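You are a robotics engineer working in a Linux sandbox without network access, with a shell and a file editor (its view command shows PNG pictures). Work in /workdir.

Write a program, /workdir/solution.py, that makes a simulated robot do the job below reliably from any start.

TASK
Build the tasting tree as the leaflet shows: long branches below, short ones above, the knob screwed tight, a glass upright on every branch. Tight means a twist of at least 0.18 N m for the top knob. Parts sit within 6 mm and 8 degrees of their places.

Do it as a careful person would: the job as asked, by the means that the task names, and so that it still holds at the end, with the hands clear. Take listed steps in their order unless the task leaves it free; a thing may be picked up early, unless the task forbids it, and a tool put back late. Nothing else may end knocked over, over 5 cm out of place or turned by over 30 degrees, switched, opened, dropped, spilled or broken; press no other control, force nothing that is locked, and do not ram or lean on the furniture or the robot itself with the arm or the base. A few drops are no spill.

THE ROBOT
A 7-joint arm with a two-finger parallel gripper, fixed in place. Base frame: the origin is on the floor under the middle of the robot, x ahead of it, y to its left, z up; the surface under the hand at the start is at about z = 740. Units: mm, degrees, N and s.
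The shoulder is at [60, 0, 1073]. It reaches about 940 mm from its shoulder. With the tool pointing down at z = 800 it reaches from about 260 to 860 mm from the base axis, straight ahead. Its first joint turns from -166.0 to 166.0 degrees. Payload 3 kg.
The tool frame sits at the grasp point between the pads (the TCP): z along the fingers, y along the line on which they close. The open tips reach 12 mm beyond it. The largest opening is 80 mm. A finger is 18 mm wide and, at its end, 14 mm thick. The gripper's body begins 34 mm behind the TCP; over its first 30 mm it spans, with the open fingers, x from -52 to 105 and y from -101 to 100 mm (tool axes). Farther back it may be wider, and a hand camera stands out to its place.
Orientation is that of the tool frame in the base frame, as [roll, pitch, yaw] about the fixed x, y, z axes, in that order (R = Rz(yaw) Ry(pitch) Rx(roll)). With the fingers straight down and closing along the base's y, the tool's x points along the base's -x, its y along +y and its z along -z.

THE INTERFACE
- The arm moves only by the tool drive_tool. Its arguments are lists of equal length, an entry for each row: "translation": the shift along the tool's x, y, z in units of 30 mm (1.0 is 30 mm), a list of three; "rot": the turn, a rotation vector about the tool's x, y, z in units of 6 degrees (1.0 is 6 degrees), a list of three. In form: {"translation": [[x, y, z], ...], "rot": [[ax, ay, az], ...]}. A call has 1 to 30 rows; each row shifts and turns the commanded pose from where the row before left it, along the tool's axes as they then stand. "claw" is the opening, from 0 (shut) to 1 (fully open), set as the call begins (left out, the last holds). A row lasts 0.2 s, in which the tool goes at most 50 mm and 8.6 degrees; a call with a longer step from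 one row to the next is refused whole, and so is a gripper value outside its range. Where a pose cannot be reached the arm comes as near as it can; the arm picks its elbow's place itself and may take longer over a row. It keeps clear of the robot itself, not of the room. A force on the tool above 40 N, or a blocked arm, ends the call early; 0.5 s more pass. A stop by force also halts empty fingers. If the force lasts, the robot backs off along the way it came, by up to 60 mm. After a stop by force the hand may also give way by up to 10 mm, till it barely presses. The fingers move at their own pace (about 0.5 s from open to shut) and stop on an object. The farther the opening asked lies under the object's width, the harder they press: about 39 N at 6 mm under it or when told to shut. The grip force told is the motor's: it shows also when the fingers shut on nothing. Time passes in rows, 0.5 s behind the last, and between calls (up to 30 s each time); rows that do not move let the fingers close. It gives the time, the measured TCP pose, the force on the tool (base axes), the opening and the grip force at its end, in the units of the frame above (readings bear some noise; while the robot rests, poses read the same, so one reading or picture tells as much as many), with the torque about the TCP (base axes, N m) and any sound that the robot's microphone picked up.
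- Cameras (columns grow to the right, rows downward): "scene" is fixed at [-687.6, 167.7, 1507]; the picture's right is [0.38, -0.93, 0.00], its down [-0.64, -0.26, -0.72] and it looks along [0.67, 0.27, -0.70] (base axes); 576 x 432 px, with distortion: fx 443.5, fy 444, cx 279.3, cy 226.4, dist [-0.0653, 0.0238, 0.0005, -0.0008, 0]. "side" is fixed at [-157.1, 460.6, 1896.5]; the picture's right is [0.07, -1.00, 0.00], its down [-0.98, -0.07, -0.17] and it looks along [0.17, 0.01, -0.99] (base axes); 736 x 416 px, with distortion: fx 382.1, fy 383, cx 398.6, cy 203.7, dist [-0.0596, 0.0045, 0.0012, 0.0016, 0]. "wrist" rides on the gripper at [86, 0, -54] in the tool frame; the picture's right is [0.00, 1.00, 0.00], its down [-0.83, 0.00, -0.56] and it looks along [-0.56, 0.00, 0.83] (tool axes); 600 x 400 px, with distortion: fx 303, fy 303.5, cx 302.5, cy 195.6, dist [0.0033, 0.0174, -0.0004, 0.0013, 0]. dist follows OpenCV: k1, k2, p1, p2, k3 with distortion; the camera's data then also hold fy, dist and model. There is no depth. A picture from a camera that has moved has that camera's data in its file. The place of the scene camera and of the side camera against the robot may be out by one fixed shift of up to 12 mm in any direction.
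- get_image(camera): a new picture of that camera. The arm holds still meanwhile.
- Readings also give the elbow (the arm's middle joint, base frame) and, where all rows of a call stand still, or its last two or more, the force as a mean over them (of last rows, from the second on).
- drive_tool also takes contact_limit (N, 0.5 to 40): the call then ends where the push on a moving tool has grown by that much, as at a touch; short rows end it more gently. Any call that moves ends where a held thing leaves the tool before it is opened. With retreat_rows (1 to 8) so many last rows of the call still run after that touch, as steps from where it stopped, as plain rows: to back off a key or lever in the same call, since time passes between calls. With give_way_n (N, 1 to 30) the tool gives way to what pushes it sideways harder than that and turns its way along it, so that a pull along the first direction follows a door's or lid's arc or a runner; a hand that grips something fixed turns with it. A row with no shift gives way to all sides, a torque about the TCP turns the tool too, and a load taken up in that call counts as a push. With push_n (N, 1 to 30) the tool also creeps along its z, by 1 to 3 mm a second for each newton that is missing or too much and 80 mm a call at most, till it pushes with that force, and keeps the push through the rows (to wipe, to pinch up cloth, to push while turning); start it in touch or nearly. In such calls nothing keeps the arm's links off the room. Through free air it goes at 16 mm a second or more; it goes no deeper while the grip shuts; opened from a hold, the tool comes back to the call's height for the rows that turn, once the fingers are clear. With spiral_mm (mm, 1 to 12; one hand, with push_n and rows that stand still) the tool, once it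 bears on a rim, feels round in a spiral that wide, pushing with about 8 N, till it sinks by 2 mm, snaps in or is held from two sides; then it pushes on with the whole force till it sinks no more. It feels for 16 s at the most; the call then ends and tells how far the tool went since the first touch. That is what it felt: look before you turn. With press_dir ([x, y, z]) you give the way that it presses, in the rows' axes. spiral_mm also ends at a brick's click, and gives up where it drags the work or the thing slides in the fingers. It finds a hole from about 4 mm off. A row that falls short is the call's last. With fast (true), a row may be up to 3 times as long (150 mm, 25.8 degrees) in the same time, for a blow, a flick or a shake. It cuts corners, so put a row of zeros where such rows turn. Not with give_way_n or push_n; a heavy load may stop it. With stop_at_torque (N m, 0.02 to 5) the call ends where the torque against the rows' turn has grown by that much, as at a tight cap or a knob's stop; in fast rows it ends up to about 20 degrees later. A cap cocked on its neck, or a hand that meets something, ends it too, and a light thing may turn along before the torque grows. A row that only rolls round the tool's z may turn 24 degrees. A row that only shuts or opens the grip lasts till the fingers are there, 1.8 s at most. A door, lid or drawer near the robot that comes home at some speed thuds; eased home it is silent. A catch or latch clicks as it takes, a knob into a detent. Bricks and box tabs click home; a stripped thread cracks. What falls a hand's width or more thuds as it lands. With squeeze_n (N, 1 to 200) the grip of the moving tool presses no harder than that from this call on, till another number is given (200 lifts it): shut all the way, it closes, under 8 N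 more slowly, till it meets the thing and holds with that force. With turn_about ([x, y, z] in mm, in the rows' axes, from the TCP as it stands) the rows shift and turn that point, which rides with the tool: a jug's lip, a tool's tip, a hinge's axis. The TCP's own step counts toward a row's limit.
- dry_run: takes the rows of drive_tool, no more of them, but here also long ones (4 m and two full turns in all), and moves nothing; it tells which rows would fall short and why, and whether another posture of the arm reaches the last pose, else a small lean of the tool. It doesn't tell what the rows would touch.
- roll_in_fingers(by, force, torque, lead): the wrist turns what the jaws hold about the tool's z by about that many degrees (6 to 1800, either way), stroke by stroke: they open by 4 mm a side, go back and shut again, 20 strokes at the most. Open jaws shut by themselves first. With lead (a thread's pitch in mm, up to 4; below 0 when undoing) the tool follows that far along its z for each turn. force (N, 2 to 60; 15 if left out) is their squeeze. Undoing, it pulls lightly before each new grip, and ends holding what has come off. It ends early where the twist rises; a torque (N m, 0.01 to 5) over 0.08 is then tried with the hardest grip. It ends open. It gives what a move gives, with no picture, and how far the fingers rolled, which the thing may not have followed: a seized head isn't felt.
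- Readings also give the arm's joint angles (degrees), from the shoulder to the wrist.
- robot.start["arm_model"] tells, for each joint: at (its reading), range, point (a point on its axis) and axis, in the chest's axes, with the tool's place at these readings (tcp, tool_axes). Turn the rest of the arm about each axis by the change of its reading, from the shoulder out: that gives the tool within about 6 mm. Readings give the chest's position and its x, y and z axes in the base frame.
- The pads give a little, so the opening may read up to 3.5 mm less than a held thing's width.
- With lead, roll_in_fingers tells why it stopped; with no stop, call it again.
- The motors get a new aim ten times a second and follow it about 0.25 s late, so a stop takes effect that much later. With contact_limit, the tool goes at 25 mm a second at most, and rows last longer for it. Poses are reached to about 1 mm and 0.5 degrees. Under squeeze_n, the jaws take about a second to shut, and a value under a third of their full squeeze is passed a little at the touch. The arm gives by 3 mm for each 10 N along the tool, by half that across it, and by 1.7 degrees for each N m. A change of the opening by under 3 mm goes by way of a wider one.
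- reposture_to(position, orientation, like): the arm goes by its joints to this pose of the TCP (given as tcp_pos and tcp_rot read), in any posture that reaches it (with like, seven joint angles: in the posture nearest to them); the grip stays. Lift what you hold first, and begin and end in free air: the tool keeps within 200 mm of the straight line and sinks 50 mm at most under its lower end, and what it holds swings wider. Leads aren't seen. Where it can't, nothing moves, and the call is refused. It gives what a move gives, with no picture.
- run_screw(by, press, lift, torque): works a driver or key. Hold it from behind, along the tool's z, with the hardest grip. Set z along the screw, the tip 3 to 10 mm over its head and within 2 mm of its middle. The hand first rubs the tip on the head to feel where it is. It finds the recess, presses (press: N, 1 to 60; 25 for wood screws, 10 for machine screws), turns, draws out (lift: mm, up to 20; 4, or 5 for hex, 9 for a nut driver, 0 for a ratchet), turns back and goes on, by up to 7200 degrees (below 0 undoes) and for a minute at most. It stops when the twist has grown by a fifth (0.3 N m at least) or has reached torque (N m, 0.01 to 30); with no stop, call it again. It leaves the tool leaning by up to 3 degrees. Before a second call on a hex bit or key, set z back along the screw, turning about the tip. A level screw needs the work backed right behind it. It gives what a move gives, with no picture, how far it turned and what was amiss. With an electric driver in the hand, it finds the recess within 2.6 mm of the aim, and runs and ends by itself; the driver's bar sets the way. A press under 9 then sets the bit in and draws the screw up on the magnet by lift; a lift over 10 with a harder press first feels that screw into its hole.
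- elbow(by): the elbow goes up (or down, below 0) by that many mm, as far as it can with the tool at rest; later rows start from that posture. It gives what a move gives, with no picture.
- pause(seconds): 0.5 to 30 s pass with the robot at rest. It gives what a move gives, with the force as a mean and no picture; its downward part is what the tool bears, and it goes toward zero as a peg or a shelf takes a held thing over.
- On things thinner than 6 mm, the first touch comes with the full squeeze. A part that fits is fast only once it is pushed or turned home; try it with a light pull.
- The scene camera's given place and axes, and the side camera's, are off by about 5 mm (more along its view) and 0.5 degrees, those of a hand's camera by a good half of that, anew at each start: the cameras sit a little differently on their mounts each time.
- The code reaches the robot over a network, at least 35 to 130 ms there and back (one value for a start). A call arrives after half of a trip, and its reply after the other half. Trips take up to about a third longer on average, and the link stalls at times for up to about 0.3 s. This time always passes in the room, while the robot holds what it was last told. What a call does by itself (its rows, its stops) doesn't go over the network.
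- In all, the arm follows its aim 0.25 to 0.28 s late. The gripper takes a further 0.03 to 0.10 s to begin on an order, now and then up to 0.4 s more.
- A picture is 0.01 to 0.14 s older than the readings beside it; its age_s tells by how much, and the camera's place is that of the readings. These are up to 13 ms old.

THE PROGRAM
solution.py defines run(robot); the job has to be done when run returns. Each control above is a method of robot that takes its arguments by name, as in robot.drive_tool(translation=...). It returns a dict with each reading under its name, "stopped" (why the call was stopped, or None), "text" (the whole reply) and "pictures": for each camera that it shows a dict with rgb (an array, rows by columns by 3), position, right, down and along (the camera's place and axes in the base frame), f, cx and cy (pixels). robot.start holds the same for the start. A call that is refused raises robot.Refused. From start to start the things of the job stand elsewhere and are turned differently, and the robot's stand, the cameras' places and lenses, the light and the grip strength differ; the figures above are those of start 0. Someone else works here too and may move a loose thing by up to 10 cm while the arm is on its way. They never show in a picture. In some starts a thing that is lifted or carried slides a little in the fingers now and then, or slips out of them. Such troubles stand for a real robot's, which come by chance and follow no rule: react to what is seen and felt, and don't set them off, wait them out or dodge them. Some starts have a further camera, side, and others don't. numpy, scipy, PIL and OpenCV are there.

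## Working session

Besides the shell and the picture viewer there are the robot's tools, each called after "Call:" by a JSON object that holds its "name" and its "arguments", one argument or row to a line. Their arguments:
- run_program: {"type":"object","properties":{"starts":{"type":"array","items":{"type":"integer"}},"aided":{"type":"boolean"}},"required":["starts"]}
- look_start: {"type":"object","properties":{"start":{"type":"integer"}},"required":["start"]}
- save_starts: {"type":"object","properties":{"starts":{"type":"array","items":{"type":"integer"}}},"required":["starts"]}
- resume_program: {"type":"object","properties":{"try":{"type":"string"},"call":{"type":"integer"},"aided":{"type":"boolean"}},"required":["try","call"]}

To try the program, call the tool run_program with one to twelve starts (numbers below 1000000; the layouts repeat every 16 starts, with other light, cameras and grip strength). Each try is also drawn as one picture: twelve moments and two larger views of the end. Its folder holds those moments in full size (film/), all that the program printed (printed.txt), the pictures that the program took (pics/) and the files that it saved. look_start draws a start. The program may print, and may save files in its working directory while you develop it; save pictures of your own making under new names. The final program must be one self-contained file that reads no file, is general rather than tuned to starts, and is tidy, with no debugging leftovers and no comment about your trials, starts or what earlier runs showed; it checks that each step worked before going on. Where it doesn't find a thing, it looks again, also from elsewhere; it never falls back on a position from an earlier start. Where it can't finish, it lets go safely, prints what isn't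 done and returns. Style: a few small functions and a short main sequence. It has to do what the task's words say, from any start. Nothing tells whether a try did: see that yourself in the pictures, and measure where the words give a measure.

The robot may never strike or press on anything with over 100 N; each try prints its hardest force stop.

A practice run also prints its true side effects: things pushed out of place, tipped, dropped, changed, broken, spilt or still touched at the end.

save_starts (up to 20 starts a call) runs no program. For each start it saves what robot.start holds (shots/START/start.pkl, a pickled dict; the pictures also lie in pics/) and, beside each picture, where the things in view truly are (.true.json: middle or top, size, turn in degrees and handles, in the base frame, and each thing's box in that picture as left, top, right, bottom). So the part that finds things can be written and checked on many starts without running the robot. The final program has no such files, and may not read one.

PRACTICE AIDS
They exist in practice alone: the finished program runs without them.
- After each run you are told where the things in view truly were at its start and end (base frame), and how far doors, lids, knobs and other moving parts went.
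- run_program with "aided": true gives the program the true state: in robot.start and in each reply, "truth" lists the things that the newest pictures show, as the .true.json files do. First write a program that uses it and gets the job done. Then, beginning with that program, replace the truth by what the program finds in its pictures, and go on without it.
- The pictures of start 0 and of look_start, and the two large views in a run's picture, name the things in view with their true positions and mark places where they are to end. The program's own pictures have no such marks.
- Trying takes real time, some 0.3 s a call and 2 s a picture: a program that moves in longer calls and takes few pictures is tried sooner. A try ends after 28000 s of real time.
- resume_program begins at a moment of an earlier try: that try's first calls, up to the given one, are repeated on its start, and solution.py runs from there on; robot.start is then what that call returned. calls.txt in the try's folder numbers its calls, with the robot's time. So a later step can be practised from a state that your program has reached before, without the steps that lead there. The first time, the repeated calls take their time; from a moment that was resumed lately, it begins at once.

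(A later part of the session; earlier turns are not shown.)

View /workdir/v/a.png

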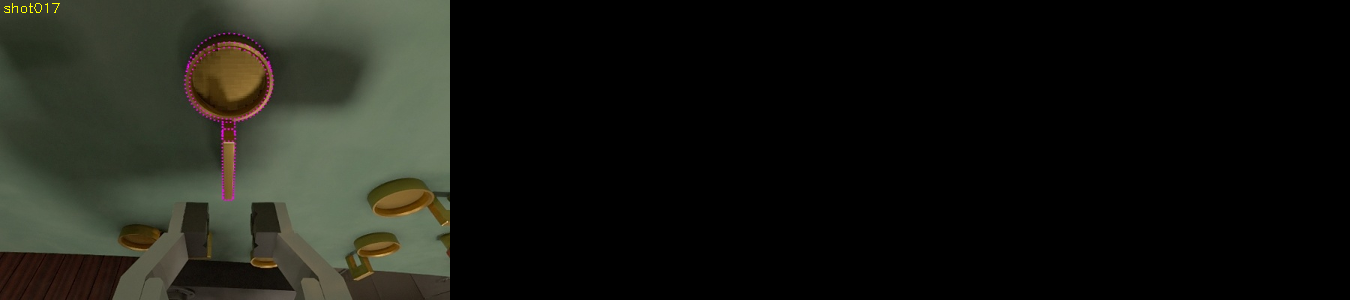

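```bash
cd /workdir; wc -l src/*.py; cat mk.sh; cat src/a_geometry.py
```

```text
  287 src/a_geometry.py
  172 src/b_vision.py
  175 src/b_vision2.py
  122 src/c_arm.py
  137 src/d_plan.py
  241 src/e_cell.py
  123 src/f_choose.py
  253 src/g_steps.py
   86 src/h_main.py
 1596 total
#!/bin/bash
# builds solution.py from the sources: "final" strips the development lines; otherwise the dev tail and experiment files are added
cd /workdir; python - "$@" <<'P'
import glob,sys
parts=[open(f).read().rstrip('\n') for f in sorted(glob.glob('src/[a-y]_*.py'))]
if sys.argv[1:]==['final']: parts=['\n'.join(l for l in p.split('\n') if not l.endswith('#dev')) for p in parts]
else: parts+=[open(f).read() for f in ['devtail.py']+sys.argv[1:]]
open('solution.py','w').write('\n\n\n'.join(parts)+'\n')
P
python -m py_compile solution.py
"""Builds the tasting tree in the leaflet's order, guided by the wrist camera.

Lengths are in mm, angles in degrees, and poses are 4 x 4 matrices in the base frame.
"""
import collections
import functools
import itertools
from typing import NamedTuple

import cv2
import numpy as np
from scipy.spatial import ConvexHull, Delaunay, KDTree
from scipy.spatial.transform import Rotation

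TABLE_Z = 740.0
SHOULDER = np.array([60.0, 0.0])
SHOULDER_Z = 1073.0
CAMERA_AT = np.array([86.0, 0.0, -54.0])
CAMERA_LOOKS = np.array([-0.56, 0.0, 0.83])


class Trouble(Exception):
    """A step did not work out."""


# ---------------------------------------------------------------- poses

def shift(x=0.0, y=0.0, z=0.0, rx=0.0, ry=0.0, rz=0.0):
    """The pose of a shift and a rotation vector."""
    pose = np.eye(4)
    pose[:3, :3] = cv2.Rodrigues(np.radians([float(rx), ry, rz]))[0]
    pose[:3, 3] = x, y, z
    return pose


def inverse(pose):
    return np.linalg.inv(pose)


def apply(pose, points):
    return np.asarray(points, float) @ pose[:3, :3].T + pose[:3, 3]


def turn_of(pose):
    return Rotation.from_matrix(pose[:3, :3]).as_rotvec(degrees=True)


def bearing(vector):
    return np.degrees(np.arctan2(vector[1], vector[0]))


def wrap(angle, low=-180.0, period=360.0):
    return (angle - low) % period + low


def tilt_of(pose):
    return np.degrees(np.arccos(np.clip(pose[2, 2], -1, 1)))


def distance(a, b):
    return np.linalg.norm(a[:3, 3] - b[:3, 3])


def raised(pose, by):
    return shift(z=by) @ pose


def at_height(pose, z):
    return raised(pose, z - pose[2, 3])


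def backed(hand, by):
    return hand @ shift(z=-by)


def hand_at(point, heading, lean=0.0):
    """Fingers down, the camera facing along `heading`; `lean` tips the hand to the camera's side."""
    return shift(*point, rz=heading) @ shift(ry=180.0 - lean)


def looking_at(point, heading, lean, away):
    """The hand's pose that puts a point in the middle of the wrist camera's picture."""
    return hand_at(point, heading, lean) @ shift(*-(CAMERA_AT + away * CAMERA_LOOKS))


# ---------------------------------------------------------------- shapes

def line(a, b, step, least=3):
    """Points between two ends, with their direction."""
    length = np.linalg.norm(b - a)
    count = max(least, int(length / step))
    along = (np.arange(count) + 0.7) / (count + 0.4)
    return np.hstack([a + np.outer(along, b - a), np.tile((b - a) / length, (count, 1))])


def circle(x, radius, z):
    """Points round a level circle, with their direction."""
    a = np.linspace(0, 2 * np.pi, int(np.clip(2.4 * radius, 16, 96)), endpoint=False)
    return np.c_[x + radius * np.cos(a), radius * np.sin(a), z + 0 * a, -np.sin(a), np.cos(a), 0 * a]


def square(half, frame):
    corners = apply(frame, [[half, half, 0], [-half, half, 0], [-half, -half, 0], [half, -half, 0]])
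    return np.vstack([line(corners[i - 1], corners[i], 2.0) for i in range(4)])


def crossed(enter, leave):
    """Whether rays that enter and leave a solid at these shares of their length pass through it."""
    return (leave > np.maximum(enter, 0) + 1e-6) & (enter < 1)


class Box:
    def __init__(self, xs, ys, zs, **turn):
        low, high = np.sort(np.array([xs, ys, zs], float), axis=1).T
        self.half = (high - low) / 2
        self.frame = shift(**turn) @ shift(*(high + low) / 2)
        self.into = inverse(self.frame)
        self.corners = apply(self.frame, np.array(list(itertools.product((-1, 1), repeat=3))) * self.half)

    def edges(self):
        return np.vstack([line(self.corners[i], self.corners[i | bit], 3.0)
                          for i in range(8) for bit in (1, 2, 4) if not i & bit])

    def contour(self, eye):
        return np.empty((0, 6))

    def cloud(self):
        ticks = [np.linspace(-half, half, int(half / 4.5) + 2) for half in self.half]
        return apply(self.frame, list(itertools.product(*ticks)))

    def hides(self, points, eye, slack):
        start = apply(self.into, points)
        ray = apply(self.into, eye) - start + 1e-9
        a, b = (-self.half - slack - start) / ray, (self.half + slack - start) / ray
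        return crossed(np.minimum(a, b).max(1), np.maximum(a, b).min(1))

    def gap(self, points):
        outside = np.abs(apply(self.into, points)) - self.half
        return np.linalg.norm(np.maximum(outside, 0), axis=1) + np.minimum(outside.max(1), 0)


class Round:
    """An upright cylinder or cone about a point of the x axis."""

    def __init__(self, radius, z0, z1, top=None, x=0.0):
        self.x, self.r0, self.r1, self.z0, self.z1 = x, radius, top or radius, z0, z1

    def edges(self):
        return np.vstack([circle(self.x, self.r0, self.z0), circle(self.x, self.r1, self.z1)])

    def contour(self, eye):
        to_eye = eye[:2] - [self.x, 0]
        radius = self.r0 + (self.r1 - self.r0) * (eye[2] - self.z0) / (self.z1 - self.z0)
        if radius >= np.linalg.norm(to_eye):
            return np.empty((0, 6))
        spread = np.degrees(np.arccos(radius / np.linalg.norm(to_eye)))
        sides = [shift(self.x, rz=bearing(to_eye) + side * spread) for side in (-1, 1)]
        return np.vstack([line(*apply(side, [[self.r0, 0, self.z0], [self.r1, 0, self.z1]]), 3.0)
                          for side in sides])

    def cloud(self):
        levels = np.linspace(0, 1, int((self.z1 - self.z0) / 12) + 2)
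        wall = [circle(self.x, self.r0 + t * (self.r1 - self.r0), self.z0 + t * (self.z1 - self.z0))
                for t in levels]
        lid = [circle(self.x, r, self.z1) for r in np.arange(self.r1 - 14, 0, -14)]
        return np.vstack(wall + lid)[::2, :3]

    def hides(self, points, eye, slack):
        start, ray = points - [self.x, 0, 0], eye - points + 1e-9
        radius = np.clip(self.r0 + (self.r1 - self.r0) * (points[:, 2] - self.z0) / (self.z1 - self.z0),
                         self.r0, self.r1) if slack < 0 else self.r1
        a, b = (ray[:, :2] ** 2).sum(1), (start[:, :2] * ray[:, :2]).sum(1)
        root = np.sqrt(np.maximum(b * b - a * ((start[:, :2] ** 2).sum(1) - (radius + slack) ** 2), 0))
        low, high = (self.z0 - slack - start[:, 2]) / ray[:, 2], (self.z1 + slack - start[:, 2]) / ray[:, 2]
        return crossed(np.maximum((-b - root) / a, np.minimum(low, high)),
                       np.minimum((root - b) / a, np.maximum(low, high)))

    def gap(self, points):
        radial = np.hypot(points[:, 0] - self.x, points[:, 1]) - self.r1
        axial = np.maximum(self.z0 - points[:, 2], points[:, 2] - self.z1)
        return np.hypot(np.maximum(radial, 0), np.maximum(axial, 0)) + np.minimum(np.maximum(radial, axial), 0)


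class Shape:
    """Solids, with marks (further edges that show on them) and bulk (further space to keep out of)."""

    def __init__(self, solids, marks=(), bulk=()):
        self.solids, self.marks, self.bulk = solids, list(marks), list(bulk)

    def edges(self):
        return np.vstack([solid.edges() for solid in self.solids] + self.marks)

    def cloud(self):
        return np.vstack([solid.cloud() for solid in self.solids + self.bulk])

    def hides(self, points, eye, slack):
        return np.any([solid.hides(points, eye, slack) for solid in self.solids], axis=0)

    def outline(self, eye):
        """The edges in sight from a point of the shape's own frame."""
        edges = np.vstack([self.edges] + [solid.contour(eye) for solid in self.solids])
        return edges[~self.hides(edges[:, :3], eye, -0.25)]

    def gap(self, points):
        return np.min([solid.gap(points) for solid in self.solids], axis=0)


class Placed:
    """A shape at a pose, as one solid of a larger shape."""

    def __init__(self, shape, pose):
        self.shape, self.pose, self.into = shape, pose, inverse(pose)

    def edges(self):
        return np.empty((0, 6))

    def contour(self, eye):
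        edges = self.shape.outline(apply(self.into, eye))
        return np.hstack([apply(self.pose, edges[:, :3]), edges[:, 3:] @ self.pose[:3, :3].T])

    def cloud(self):
        return apply(self.pose, self.shape.cloud)

    def hides(self, points, eye, slack):
        return self.shape.hides(apply(self.into, points), apply(self.into, eye), slack)

    def gap(self, points):
        return self.shape.gap(apply(self.into, points))


SOCKET_RADIUS = 21.0
LOWER_HUB_TOP, UPPER_HUB_TOP, STUD_TOP = 69.0, 163.0, 174.0
PEG, DISH_FLOOR = 19.0, 3.0
DISH_AT = {"long branch": 84.0, "short branch": 55.0}


def sockets(z):
    return [square(4.1, shift(rz=90 * k) @ shift(SOCKET_RADIUS, 0, z)) for k in range(4)]


def branch(dish):
    """The origin is under the peg, and x points to the dish."""
    end, wide = dish - 24.9, (-3.9, 3.9)
    return Shape([Round(24.7, 0, 12.3, x=dish), Box((-3.7, end), wide, (19, 30)),
                  Box(wide, wide, (0, 19)), Box((end - 7.6, end), wide, (0, 19))], [circle(dish, 22.2, 12.3)])


SHAPES = {
    "foot": Shape([Round(74.8, 0, 14.2), Round(29.6, 45, LOWER_HUB_TOP), Round(2.7, UPPER_HUB_TOP, STUD_TOP),
                   Box((-3.65, 3.65), (-3.65, 3.65), (LOWER_HUB_TOP, UPPER_HUB_TOP), rz=45)],
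                  sockets(LOWER_HUB_TOP)),
    "long branch": branch(DISH_AT["long branch"]),
    "short branch": branch(DISH_AT["short branch"]),
    "sleeve": Shape([Round(11.9, 0, 70)], [circle(0, 7.0, 70)]),
    "hub": Shape([Round(29.6, 0, 24)], sockets(24) + [square(4.1, shift(z=24))]),
    "knob": Shape([Round(11.0, 0, 16.8), Round(13.8, 16.8, 33.5)], bulk=[Round(1, 33.5, 40)]),
    "glass": Shape([Round(19.2, 0, 68.2, top=26.1)]),
    "leaflet": Shape([Box((0, 297), (-210, 210), (-1, 1), ry=-60)],
                     bulk=[Box((0, 302), (-215, 215), (-5, 5), ry=-60)]),
}


def fingers(opening, shut=80.0):
    """The fingers at an opening, or the space that they sweep from there till they are shut on something."""
    return [Box(xs, (side * (min(opening, shut) / 2 + inner), side * (opening / 2 + outer)), zs) for side in (-1, 1)
            for xs, inner, outer, zs in (((-9, 9), 0, 15, (-8, 12)), ((-10.5, 10.5), 3, 27, (-34, -8)))]


class Part:
    def __init__(self, kind, pose, shape=None):
        self.kind, self.pose, self.shape = kind, pose, shape or SHAPES[kind]
        self.score, self.parked, self.fallen = 0.0, 0, False

    def copy(self, change=np.eye(4)):
        return Part(self.kind, self.pose @ change, self.shape)

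    @property
    def at(self):
        return self.pose[:3, 3]

    @property
    def cloud(self):
        return apply(self.pose, self.shape.cloud)
```

```bash
cd /workdir; cat src/b_vision.py src/b_vision2.py
```

```text
# ---------------------------------------------------------------- pictures

def sample(image, pixels):
    """An image's values at an array of pixels."""
    count = pixels.size // 2
    flat = np.resize(pixels.astype(np.float32), (count // 256 + 1, 256, 2))
    values = cv2.remap(image, flat, None, cv2.INTER_LINEAR, borderMode=cv2.BORDER_REPLICATE)
    return values.reshape(flat.size // 2, -1)[:count].reshape(pixels.shape[:-1] + image.shape[2:])


def grain_of(image, blur):
    """The direction of the edges as a vector of twice their angle, of length up to one."""
    gx, gy = (cv2.Sobel(image, -1, *d, scale=1 / 8) for d in ((1, 0), (0, 1)))
    tensor = np.dstack([(gx * gx - gy * gy).sum(2), 2 * (gx * gy).sum(2), (gx * gx + gy * gy).sum(2)])
    tensor = cv2.GaussianBlur(tensor, (0, 0), 0.7)
    return cv2.GaussianBlur(tensor[..., :2] / (tensor[..., 2:] + 0.005), (0, 0), blur)


def doubled(normals):
    return np.stack([normals[..., 0] ** 2 - normals[..., 1] ** 2, 2 * normals[..., 0] * normals[..., 1]], -1)


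def colours_of(rgb):
    """Masks of the table's green, of brass, of the knob's red, of the leaflet's white, and of grey."""
    smooth = cv2.blur(rgb, (3, 3))
    logs = np.log(smooth + 8)
    red, yellow = logs[..., 0] - logs[..., 1], logs[..., 1] - logs[..., 2]
    red -= np.percentile(red, 4)
    green = red < 0.13
    level, cast = np.median(smooth[..., 1][green]), np.median(yellow[green])
    masks = {"green": green & (yellow < cast + 0.3), "red": red > 0.85}
    masks["brass"] = ((yellow > cast + 0.3) | (smooth[..., 0] > 245)) & ~masks["red"]
    masks["grey"] = ~(masks["green"] | masks["red"] | masks["brass"])
    masks["white"] = (smooth.min(2) > 1.3 * level) & ~green & (yellow < cast + 0.2)
    return {name: mask.astype(np.float32) for name, mask in masks.items()}


class View:
    """A picture, with what is needed to compare it with shapes."""

    def __init__(self, picture, hand=None, opening=0.0):
        self.lens, self.hand, self.stated = picture, hand, np.eye(4)
        self.stated[:3] = np.column_stack([picture[key] for key in ("right", "down", "along", "position")])
        self.camera = self.stated
        self.fingers = Shape(fingers(opening))
        rgb = picture["rgb"].astype(np.float32)
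        logs = np.log(rgb + 8)
        self.tones = np.dstack([0.25 * np.sqrt(rgb + 4).mean(2), 2 * (logs[..., 0] - logs[..., 1]),
                                1.5 * (logs[..., 1] - logs[..., 2])])
        self.grain = grain_of(self.tones, 0.7)
        self.colours = colours_of(rgb)

    def project(self, points, camera=None):
        local = apply(inverse(self.camera if camera is None else camera), points)
        x, y = (local[..., i] / np.maximum(local[..., 2], 1) for i in (0, 1))
        k1, k2, p1, p2, _ = self.lens["dist"]
        r2 = np.minimum(x * x + y * y, 3)
        scale = 1 + k1 * r2 + k2 * r2 * r2 + 2 * (p1 * y + p2 * x)
        return np.stack([(x * scale + p2 * r2) * self.lens["f"] + self.lens["cx"],
                         (y * scale + p1 * r2) * self.lens["fy"] + self.lens["cy"]], -1)

    def sees(self, points, others=()):
        """Which points are in the picture and hidden neither by the fingers nor by other parts."""
        eye, pixels = self.camera[:3, 3], self.project(points)
        seen = ((pixels > 4) & (pixels < np.array(self.tones.shape[1::-1]) - 5)).all(1)
        screens = [(other.shape, other.pose, 0.8) for other in others]
        screens += [] if self.hand is None else [(self.fingers, self.hand, 1.5)]
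        for shape, pose, slack in screens:
            if seen.any():
                into = inverse(pose)
                seen[seen] = ~shape.hides(apply(into, points[seen]), apply(into, eye), slack)
        return seen

    def outline(self, part, others=()):
        """The part's edge points in sight (in its own frame), their pixels and the edges' normals."""
        edges = part.shape.outline(apply(inverse(part.pose), self.camera[:3, 3]))
        edges = edges[self.sees(apply(part.pose, edges[:, :3]), [o for o in others if o is not part])]
        pixels = self.project(apply(part.pose, edges[:, :3]))
        along = self.project(apply(part.pose, edges[:, :3] + edges[:, 3:])) - pixels
        length = np.linalg.norm(along, axis=1)
        keep = length > 0.25
        return edges[keep, :3], pixels[keep], (along[:, ::-1] * [-1, 1])[keep] / length[keep, None]

    def match(self, part, reach, others=()):
        """Edge points of the part, with the nearest edge in the picture across each, and its normal."""
        points, pixels, normals = self.outline(part, others)
        if len(points) == 0:
            return points, pixels, normals
        steps = np.arange(-reach - 1, reach + 1.01, 0.5)
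        across = pixels[:, None] + steps[:, None] * normals[:, None]
        profile = sum(sample(self.tones, across + side * (normals[:, None, ::-1] * [-1, 1]))
                      for side in (-1, 0, 1)) / 3
        slope, steps = np.linalg.norm(profile[:, 3:] - profile[:, :-3], axis=2), steps[1:-2] + 0.25
        before, here, after = slope[:, :-2], slope[:, 1:-1], slope[:, 2:]
        merit = np.minimum(here, 0.5) * (here >= np.maximum(before, after)) * np.exp(-(steps[1:-1] / reach) ** 2)
        offset = steps[1:-1] + 0.25 * (before - after) / np.minimum(before - 2 * here + after, -1e-6)
        offset, found = offset[np.arange(len(points)), merit.argmax(1)], merit.max(1) > 0.08
        return points[found], (pixels + offset[:, None] * normals)[found], normals[found]


def support(part, views, others=()):
    """How well the pictures show the part's edges (up to 1), and how many edge points are in sight."""
    scores = [np.zeros(0)]
    for view in views:
        _, pixels, normals = view.outline(part, others)
        if len(pixels):
            scores.append((sample(view.grain, pixels) * doubled(normals)).sum(1))
    scores = np.concatenate(scores)
    return scores.sum() / (len(scores) + 10), len(scores)


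def settle(residuals, play, gone, softness):
    """A robust least-squares step for unknowns that may vary by about `play` each and have `gone` so far."""
    errors = residuals(np.zeros(len(play)))
    slopes = np.column_stack([(residuals(0.01 * unit) - errors) / 0.01 if free else 0 * errors
                              for unit, free in zip(np.eye(len(play)), play)]) * play
    step = np.zeros(len(play))
    for _ in range(8):
        weighted = slopes.T / (1 + ((errors + slopes @ step) / softness) ** 2)
        step = -np.linalg.solve(weighted @ slopes + np.eye(len(play)), weighted @ errors + gone / (play + 1e-9))
    return step * play


ON_TABLE = (10, 10, 0, 0, 0, 10)
ROUND = ("sleeve", "knob", "glass")


def fit(part, views, others=(), play=ON_TABLE, reaches=(4, 3, 2, 1.5), mount_play=(0,) * 6):
    """Moves the part (and, given play, the camera on its mount) till its edges lie on the pictures'."""
    play = np.array(play + mount_play, float)
    play[5] *= part.kind not in ROUND
    gone = np.zeros(12)
    for reach in reaches:
        matches = [view.match(part, reach, others) for view in views]

        def residuals(x):
            pose, nudge = part.pose @ shift(*x[:6]), shift(*x[6:])
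            return np.concatenate([((view.project(apply(pose, points), view.camera @ nudge) - pixels) * normals).sum(1)
                                   for view, (points, pixels, normals) in zip(views, matches)])

        step = settle(residuals, play, gone, reach / 4)
        gone += step
        part.pose = part.pose @ shift(*step[:6])
        for view in views:
            view.camera = view.camera @ shift(*step[6:])


def scan(part, views, others, shifts, turns, blur=0.1):
    """Moves the part by the best of some turns (in its own frame) and shifts (in the base frame)."""
    trials, scores = [part.copy(turn) for turn in turns], []
    grains = [cv2.GaussianBlur(view.grain, (0, 0), blur) for view in views]
    for trial in trials:
        total, count = np.zeros(len(shifts)), 10
        for view, grain in zip(views, grains):
            points, _, normals = view.outline(trial, [other for other in others if other is not part])
            keep = slice(None, None, len(points) // (300 if blur < 1 else 50) + 1)
            if len(points):
                seen = sample(grain, view.project(apply(trial.pose, points[keep]) + shifts[:, None]))
                total, count = total + (seen * doubled(normals[keep])).sum((1, 2)), count + len(points[keep])
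        scores.append(total / count)
    turn, place = np.unravel_index(np.argmax(scores), np.shape(scores))
    part.pose = shift(*shifts[place]) @ trials[turn].pose


def mesh(span, step, axes=np.eye(3)[:2]):
    """A square or cube of shifts along some axes."""
    ticks = np.arange(-span, span + 0.01, step)
    return np.array(list(itertools.product(ticks, repeat=len(axes)))) @ axes


def yaws(angles):
    return [shift(rz=angle) for angle in angles]
# ---------------------------------------------------------------- finding parts

def rays_to_level(view, mask, z):
    """Where the pixels of a mask's largest patch lie on a level plane."""
    count, labels, stats, _ = cv2.connectedComponentsWithStats(cv2.erode(mask, np.ones((3, 3))).astype(np.uint8))
    if count < 2:
        return np.empty((0, 2))
    pixels = np.argwhere((labels == 1 + stats[1:, 4].argmax())[::3, ::3])[:, ::-1] * 3.0
    lens = view.lens
    matrix = np.array([[lens["f"], 0, lens["cx"]], [0, lens["fy"], lens["cy"]], [0, 0, 1.0]])
    flat = cv2.undistortPoints(pixels[:, None].copy(), matrix, np.array(lens["dist"], float))[:, 0]
    rays, eye = np.c_[flat, np.ones(len(flat))] @ view.camera[:3, :3].T, view.camera[:3, 3]
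    rays = rays[rays[:, 2] < -0.2]
    return (eye + rays * (z - eye[2]) / rays[:, 2:])[:, :2]


def table_top(views, step):
    """A grid over as much of the table within reach as the views have shown."""
    green = np.vstack([rays_to_level(view, view.colours["green"], TABLE_Z) for view in views])
    grid = np.mgrid[-1000:1000:step, -1000:1000:step].reshape(2, -1).T
    grid = grid[np.hypot(*grid.T) < 1000] + SHOULDER
    grid = grid[Delaunay(green[ConvexHull(green).vertices]).find_simplex(grid) >= 0]
    return np.c_[grid, np.full(len(grid), TABLE_Z)]


def tint(views, points, colour, others=()):
    """The share of the views that show a colour at each point, and the number that see the point."""
    seen = np.array([view.sees(points, others) for view in views])
    shown = np.array([sample(view.colours[colour], view.project(points)) for view in views])
    return (seen * shown).sum(0) / (seen.sum(0) + 0.01), seen.sum(0)


def find_leaflet(views):
    """The pose in which the card covers most white and has least white beside it."""
    card = SHAPES["leaflet"].solids[0]
    inside = [(x, y, 0) for x in np.linspace(-0.93, 0.6, 6) for y in np.linspace(-0.95, 0.95, 8)]
    beside = [point for t in np.linspace(-1, 1, 8) for point in ((-1.1, t, 0), (t, -1.07, 0), (t, 1.07, 0))]
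    points = apply(card.frame, card.half * np.array(inside + beside))
    signs = np.r_[np.ones(len(inside)), -np.ones(len(beside))]
    grid = table_top(views, 25.0)
    white, seen = tint(views, grid + [0, 0, 60], "white")
    middle = np.median(grid[np.argsort(-white * np.minimum(seen, 3))[:80]], axis=0)
    pose = shift(*middle, rz=bearing(middle[:2] - SHOULDER))
    for step, ticks in ((40.0, range(-4, 5)), (16.0, range(-3, 4)), (6.0, range(-2, 3))):
        poses = [pose @ shift(step * i, step * j, rz=step * k / 5) for i, j, k in itertools.product(ticks, repeat=3)]
        white, seen = tint(views, np.vstack([apply(pose, points) for pose in poses]), "white")
        pose = poses[(((white - 0.4) * np.sqrt(seen)).reshape(len(poses), -1) @ signs).argmax()]
    leaflet = Part("leaflet", pose)
    fit(leaflet, views, reaches=(10, 8, 6, 4, 3))
    return leaflet


SEEN = 0.42
RINGS = {"foot": (14.2, 74.8, "grey"), "hub": (24, 29.6, "brass"), "branch": (12.3, 24.7, "brass"),
         "glass": (68.2, 26.1, "grey"), "sleeve": (70, 11.9, "grey"), "knob": (30, 13.8, "red")}


def ring_places(family, views, grid, others, most):
    """The places on the table over which the family's top rim shows best, in its colour."""
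    z, radius, colour = RINGS[family]
    if family == "foot":
        grid = grid[tint(views, grid + [0, 0, z], "green", others)[0] < 0.3]
    else:
        grid = grid[tint(views, grid + [0, 0, z], colour, others)[0] > 0.45]
    a = np.linspace(0, 2 * np.pi, 20, endpoint=False)
    ring, total, count = np.c_[radius * np.cos(a), radius * np.sin(a), z + 0 * a], np.zeros(len(grid)), 0.5
    for view in views:
        seen = view.sees(grid + [0, 0, z], others)
        if seen.any():
            pixels = view.project(grid[seen, None] + ring)
            along = np.roll(pixels, 1, 1) - np.roll(pixels, -1, 1)
            along /= np.linalg.norm(along, axis=2, keepdims=True) + 1e-9
            total[seen] -= (sample(view.grain, pixels) * doubled(along)).sum(2).mean(1)
        count = count + seen
    score, places = total / count, []
    while len(places) < most and len(grid) and score.max() > 0.15:
        places.append(grid[score.argmax()])
        score[np.linalg.norm(grid - places[-1], axis=1) < 22] = 0
    return places


def guesses_at(family, place, views, others):
    """Parts that may stand at a place; a branch's bar tells its direction."""
    if family != "branch":
        return [Part(family, shift(*place))]
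    angles = np.arange(0, 360, 3.0)
    bar = np.array([(-r, side, 29) for side in (0, -11, 11) for r in range(30, 58, 4)])
    points = np.vstack([apply(shift(*place, rz=angle), bar) for angle in angles])
    brass = tint(views, points, "brass", others)[0].reshape(len(angles), 3, -1).mean(2) @ [1, -0.2, -0.2]
    yaw = angles[(brass + np.roll(brass, 1) + np.roll(brass, -1)).argmax()]
    return [Part(kind, shift(*place, rz=yaw) @ shift(-dish)) for kind, dish in DISH_AT.items()]


def best_seen(parts, views, others):
    """Scores some guesses, and gives the one that explains most of the pictures' edges."""
    def merit(part):
        part.score, count = support(part, views, others)
        return (part.score - 0.3) * count
    return max(parts, key=merit)


def overlap(a, b):
    return distance(a.pose, b.pose) < 250 and b.shape.gap(apply(inverse(b.pose) @ a.pose, a.shape.cloud)).min() < -1


def find_foot(known, views, grid, others):
    """The foot with what is known to be on it, wherever it stands, or None."""
    guesses = [Part("foot", shift(*place, rz=bearing(known.pose[:3, 0])), known.shape)
               for place in ring_places("foot", views, grid, others, 3)]
    for guess in guesses:
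        scan(guess, views, others, mesh(1.5, 1.5), yaws(range(-45, 45, 3)))
        fit(guess, views, others)
        guess.score = support(guess, views, others)[0]
    return max((guess for guess in guesses if guess.score > SEEN), key=lambda guess: guess.score, default=None)


def find_parts(wanted, views, grid, others):
    """Up to the wanted numbers of parts that stand on the grid besides the others, best seen first."""
    found, parts = [], []
    for family in sorted({kind.split()[-1] for kind in wanted}):
        for place in ring_places(family, views, grid, others, 14 if family in ("branch", "glass") else 3):
            guesses = guesses_at(family, place, views, others)
            for guess in guesses:
                if family == "hub":
                    scan(guess, views, others, mesh(1.5, 1.5), yaws(range(0, 90, 6)))
                fit(guess, views, others)
            found.append(best_seen(guesses, views, others))
    for part in sorted(found, key=lambda part: -part.score):
        if (part.score > SEEN and sum(other.kind == part.kind for other in parts) < wanted[part.kind]
                and not any(overlap(part, other) for other in parts + others)):
            parts.append(part)
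    return parts


def strange_spots(views, points, others):
    """The middles of the largest clumps of points that show as neither bare table nor a known part."""
    points = points[tint(views, points, "green")[0] < 0.3]
    green, count, spots = np.zeros(len(points)), 0, []
    for view in views:
        eye = view.camera[:3, 3]
        free = view.sees(eye + (points - eye) * (TABLE_Z - eye[2]) / (points[:, 2:] - eye[2]), others)
        green, count = green + free * sample(view.colours["green"], view.project(points)), count + free
    points = points[(count > 2) & (green < 0.15 * count)]
    while len(spots) < 3 and len(points) > 8:
        densest = points[KDTree(points).query_ball_point(points, 20, return_length=True).argmax()]
        spots.append(points[np.linalg.norm(points - densest, axis=1) < 45].mean(0))
        points = points[np.linalg.norm(points - densest, axis=1) > 70]
    return spots


def attitudes(kind):
    """The ways in which a fallen part may be turned: round ones may lie, flat ones only lean."""
    tilts = [shift(rz=heading) @ shift(ry=tilt) @ shift(rz=-heading)
             for tilt in np.arange(0, 100 if kind in ROUND else 40, 11.25)
             for heading in np.linspace(0, 360, 1 + int(32 * np.sin(np.radians(tilt))), endpoint=False)]
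    return [tilt @ yaw for tilt in tilts for yaw in yaws(range(0, 360, 12) if kind in DISH_AT else [0])]


def find_fallen(kind, spot, views, others):
    """The pose near a spot, however tilted, in which close pictures show a part best."""
    turns, guesses = attitudes(kind), []
    middle = shift(*-SHAPES[kind].cloud.mean(0))
    for first in range(7):
        guess = Part(kind, shift(*spot))
        scan(guess, views, [], mesh(20, 4, np.eye(3)), [turn @ middle for turn in turns[first::7]], blur=2.5)
        fit(guess, views, others, (10,) * 6, reaches=(10, 8, 6, 4, 3))
        if kind == "hub":
            scan(guess, views, others, mesh(0, 1), yaws(range(0, 90, 3)))
        fit(guess, views, others, (3,) * 6)
        guesses.append(guess)
    part = best_seen(guesses, views, others)
    if kind in ROUND:
        part.pose = shift(*part.at, rz=bearing(part.pose[:3, 2])) @ shift(ry=tilt_of(part.pose))
    part.fallen = True
    return part
```

```bash
cd /workdir; cat src/c_arm.py src/d_plan.py
```

```text
# ---------------------------------------------------------------- the arm

def rows_between(poses):
    steps = [inverse(a) @ b for a, b in zip(poses, poses[1:])]
    return {"translation": [(step[:3, 3] / 30).tolist() for step in steps],
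            "rot": [(turn_of(step) / 6).tolist() for step in steps]}


def in_rows(poses):
    """The poses after the first, with more between them wherever a step is too long for a row."""
    rows = []
    for a, b in zip(poses, poses[1:]):
        step = np.r_[(inverse(a) @ b)[:3, 3], turn_of(inverse(a) @ b)]
        count = 1 + int(max(np.linalg.norm(step[:3]) / 49, np.linalg.norm(step[3:]) / 8.5))
        rows += [a @ shift(*step * k / count) for k in range(1, count + 1)]
    return rows


def heading_of(hand):
    return bearing(hand[:3, 1]) - 90


def azimuth(pose):
    return bearing(pose[:2, 3] - SHOULDER)


def radius_of(pose):
    return np.linalg.norm(pose[:2, 3] - SHOULDER)


def wrist_turn(hand):
    """The hand's heading against the direction from the shoulder, in the range that the wrist has there."""
    return wrap(heading_of(hand) - azimuth(hand), np.interp(azimuth(hand), (88, 110), (-134, -120)))


def glide(start, end, step, wrist=0.0, ease=True):
    """Poses on an arc round the shoulder, the wrist turning by about `wrist`."""
    swing = wrap(azimuth(end) - azimuth(start))
    spin = swing + wrist + wrap(heading_of(end) - heading_of(start) - swing - wrist)
    tip = turn_of(inverse(start) @ shift(rz=-spin) @ end)
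    radii, heights = np.array([radius_of(start), radius_of(end)]), np.array([start[2, 3], end[2, 3]])
    length = np.linalg.norm([np.radians(swing) * radii.max(), np.ptp(radii), np.ptp(heights)])
    pace = np.ones(int(np.ceil(max(length / step, np.hypot(spin, np.linalg.norm(tip)) / 7.5, 1))))
    if ease and len(pace) > 1:
        pace = np.r_[0.3, 0.7, pace[1:], 0.7, 0.3]
    poses = []
    for t in np.cumsum(pace) / pace.sum():
        pose = shift(rz=spin * t) @ start @ shift(0, 0, 0, *tip * t)
        pose[:3, 3] = apply(shift(*SHOULDER, rz=azimuth(start) + swing * t),
                            [radii @ [1 - t, t], 0, heights @ [1 - t, t]])
        poses.append(pose)
    return poses


class Arm:
    """Moves the hand to poses, keeping an estimate of the pose that the motors aim at."""

    def __init__(self, robot):
        self.robot = robot
        self.reply = robot.start
        self.aim = self.pose

    @property
    def pose(self):
        pose = shift(*self.reply["tcp_pos"])
        pose[:3, :3] = Rotation.from_euler("xyz", self.reply["tcp_rot"], degrees=True).as_matrix()
        return pose

    @property
    def opening(self):
        return self.reply["gripper_width"]

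    @property
    def force(self):
        return np.array(self.reply.get("mean force", self.reply["wrist_force"]), float)

    @property
    def wrist(self):
        """The wrist's turn as it stands, which may lie a little outside its usual range."""
        return wrap(wrist_turn(self.aim), -self.reply["joint angles"][6] - 180)

    def note(self, reply, trust=1.0):
        """Takes in a reply; `trust` is how far the aim's estimate follows the measured pose."""
        self.reply = reply
        error = inverse(self.aim) @ self.pose
        if reply["stopped"] or np.linalg.norm(error[:3, 3]) > 8:
            trust = 1.0
        self.aim = self.aim @ shift(*trust * error[:3, 3], *trust * turn_of(error))

    def follow(self, poses, trust=0.6, **options):
        """Runs through the poses; tells whether the hand got to the last without a stop."""
        while poses:
            poses = in_rows([self.aim] + poses)
            count = -(-len(poses) // ((len(poses) + 29) // 30))
            part, poses = poses[:count], poses[count:]
            reply = self.robot.drive_tool(**rows_between([self.aim] + part), **options)
            self.aim = part[-1]
            self.note(reply, trust)
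            if reply["stopped"] or distance(self.pose, part[-1]) > 12:
                return False
        return True

    def move(self, goal, step=40.0, still=0, **options):
        return self.follow(glide(self.aim, goal, step, ease=step > 10) + [goal] * still, **options)

    def rest(self, rows=3, trust=0.0, **options):
        return self.follow([self.aim] * rows, trust, **options)

    def straighten(self, goal):
        """Goes by the joints to a pose in free air, in the posture that has the elbow on top."""
        self.aim = goal
        self.note(self.robot.reposture_to(
            position=goal[:3, 3].tolist(), like=[float(azimuth(goal)), 0, 0, 120, 0, 60, -float(wrist_turn(goal))],
            orientation=Rotation.from_matrix(goal[:3, :3]).as_euler("xyz", degrees=True).tolist()), 1.0)

    def can_pass(self, goals):
        """Whether the arm reaches these poses one after the other."""
        poses, turn = [self.aim], self.wrist
        for goal in goals:
            way = glide(poses[-1], goal, 40.0, wrist_turn(goal) - turn, ease=False)
            poses, turn = poses + way[::-1][::6][::-1], wrist_turn(goal)
        return "would fall short" not in self.robot.dry_run(**rows_between(poses))
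# ---------------------------------------------------------------- room for the hand

PALM = [Box((-24, 24), (-102, 102), (-34, -60)), Box((-32, 32), (-104, 104), (-60, -125)),
        Box((-53, -24), (-17, 17), (-36, -80)), Box((74, 106), (-15, 15), (-45, -84)),
        Box((24, 80), (-7, 7), (-62, -100)), Box((-45, 45), (-45, 45), (-100, -270)),
        Box((-30, 30), (-92, 92), (-105, -165))]
FOREARM = Box((-55, 390), (-85, 85), (-52, 52))
UPPER_ARM_LENGTH, FOREARM_LENGTH = 326.6, 392.8
HOVER, LEAST_GAP = 60.0, 2.0
LOW_TOP, HIGH_TOP = TABLE_Z + 150, TABLE_Z + 295


def forearm_of(hand):
    """The forearm's frame, from the wrist towards the elbow, and the reach that the arm has to spare."""
    shoulder, back = np.r_[SHOULDER, SHOULDER_Z], apply(hand, [0, 0, -210])
    inward = shoulder - back - hand[:3, 2] * ((shoulder - back) @ hand[:3, 2])
    wrist = back + 88 * inward / np.linalg.norm(inward)
    span = np.linalg.norm(shoulder - wrist)
    bend = np.arccos(min((span ** 2 + FOREARM_LENGTH ** 2 - UPPER_ARM_LENGTH ** 2) / (2 * span * FOREARM_LENGTH), 1))
    rise = np.degrees(bend + np.arcsin((shoulder - wrist)[2] / span))
    frame = shift(*wrist, rz=bearing(shoulder - wrist)) @ shift(ry=-rise)
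    return frame, UPPER_ARM_LENGTH + FOREARM_LENGTH - span


def within_reach(hand):
    """The pose, drawn in towards the shoulder if the arm would be stretched."""
    while forearm_of(hand)[1] < 8:
        hand = shift(*(SHOULDER - hand[:2, 3]) / 200) @ hand
    return hand


class Room:
    """The free space that some parts leave for the wide open hand, or for the hand as it grips a kind of part."""

    def __init__(self, parts, kind=None):
        pads = fingers(HANDLING[kind].opening, HANDLING[kind].width) if kind else fingers(80)
        self.cloud = np.vstack([part.cloud for part in parts])
        self.boxes = np.array([(box.frame[:3, 3], box.half) for box in PALM + pads])
        self.corners, self.tips = (np.vstack([box.corners for box in some]) for some in (PALM, pads))

    def gap(self, hand):
        x, y, z = local = hand[:3, :3].T @ (self.cloud - hand[:3, 3]).T
        near = local[:, (np.abs(x - 25) < 100) & (np.abs(y) < 125) & (z < 30), None]
        outside = np.maximum(np.abs(near - self.boxes[:, 0].T[:, None]) - self.boxes[:, 1].T[:, None], 0)
        high = self.cloud[self.cloud[:, 2] > hand[2, 3] + 40]
        return min(np.sqrt((outside ** 2).sum(0).min(initial=400)), apply(hand, self.corners)[:, 2].min() - TABLE_Z,
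                   FOREARM.gap(apply(inverse(forearm_of(hand)[0]), high)).min(initial=99) - 5)

    def gap_round(self, kind, pose):
        local = apply(inverse(pose), self.cloud)
        return SHAPES[kind].gap(local[np.abs(local).max(1) < 140]).min(initial=30)

    def gap_over(self, kind, pose):
        """The least gap round a part that is lifted straight up from a pose."""
        return min(self.gap_round(kind, raised(pose, height)) for height in range(10, 200, 12))

    def cost(self, hand, top=LOW_TOP):
        """How awkward a pose is, with the way back from it and the way up to a height; infinite if it cannot be."""
        hover, gap = backed(hand, HOVER), 30
        forearms = [forearm_of(pose) for pose in (hand, hover, at_height(hand, top))]
        spare, crook = np.min([(spare, -frame[:3, 2] @ hand[:3, 2]) for frame, spare in forearms], axis=0)
        if spare < 0 or crook < -0.2 or apply(hand, self.tips)[:, 2].min() < TABLE_Z or abs(hand[2, 1]) > 0.6:
            return np.inf
        for pose in [hand, backed(hand, 25), hover] + [raised(hand, by) for by in (25, 70, 125)] + [raised(hover, 55)]:
            gap = min(gap, self.gap(pose))
            if gap < LEAST_GAP:
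                return np.inf
        turn = abs(wrist_turn(hand) - 50)
        return (0.25 * max(14 - gap, 0) ** 2 + turn / 40 + max(turn - 145, 0) / 3 + max(30 - spare, 0) / 3
                + 25 * max(0.35 - crook, 0) + 20 * abs(hand[2, 1]))


# ---------------------------------------------------------------- the leaflet's steps

class Handling(NamedTuple):
    grips: list      # hand poses in the part's frame, the best first
    turns: range     # the turns about its upright that leave the part the same
    width: float     # between the pads
    opening: float   # of the fingers on their way to and from the part
    squeeze: float   # N
    entry: float     # how high over its seat the part first meets the tree
    stop: float = 0  # how high over its seat the hand's way down ends
    pace: float = 38  # mm a row, while it is carried


def grips(point, headings, leans=(0, 10, -12, 20, -24, 30, -36, -48, -60)):
    return [hand_at(point, heading, lean) for lean in leans for heading in headings]


def bar_grips(*spots):
    return [grip for x, z in spots for grip in grips((x, 0, z), (180, 0))]


ANY_TURN = range(0, 360, 15)
HANDLING = {
    "foot": Handling(grips((0, 0, 150), [45]), range(0, 360, 90), 7.3, 30, 200, 0),
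    "long branch": Handling(bar_grips((45, 24), (52, 29), (30, 29)), range(1), 8, 20, 200, 19),
    "short branch": Handling(bar_grips((22, 26), (25, 29), (8, 29)), range(1), 8, 20, 200, 19),
    "sleeve": Handling(grips((0, 0, 64), [0]), ANY_TURN, 23, 46, 200, 105, 15, 25),
    "hub": Handling(grips((0, 0, 16), range(0, 90, 15)), range(0, 360, 90), 59, 80, 200, 35),
    "knob": Handling(grips((0, 0, 24), [0]), ANY_TURN, 27, 50, 200, 11, 6.5, 25),
    "glass": Handling(grips((0, 0, 60), [0]), ANY_TURN, 51, 70, 20, 10),
}
LYING_GRIPS = {kind: grips(point, [0], (-66, -74))
               for kind, point in (("sleeve", (6, 0, 50)), ("knob", (4.5, 0, 25)), ("glass", (2, 0, 50)))}


class Place:
    """Where a part belongs, in the foot's frame; `pose` is where it was seen once it is there."""

    def __init__(self, kind, offset, on=None):
        self.kind, self.offset, self.on, self.pose = kind, offset, on, None

    @property
    def seat(self):
        if self.on is None:
            return self.offset
        return (self.on.seat if self.on.pose is None else self.on.pose) @ self.offset


def leaflet_steps():
    """The places to be filled, step by step."""
    def branches(kind, level, on=None):
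        return [Place(kind, shift(rz=90 * k) @ shift(SOCKET_RADIUS, 0, level - PEG), on) for k in range(4)]

    def glasses(branches):
        return [Place("glass", shift(DISH_AT[on.kind], 0, DISH_FLOOR), on) for on in branches]

    hub = Place("hub", shift(z=UPPER_HUB_TOP - 24, rz=45))
    long, short = branches("long branch", LOWER_HUB_TOP), branches("short branch", 24, hub)
    return [long, [Place("sleeve", shift(z=LOWER_HUB_TOP))], [hub], [Place("knob", shift(z=UPPER_HUB_TOP))],
            short, glasses(long), glasses(short)]


def tree_shape(members):
    """The foot with parts on it, given as kinds with poses."""
    return Shape([Placed(SHAPES[kind], pose) for kind, pose in [("foot", np.eye(4))] + members])
```

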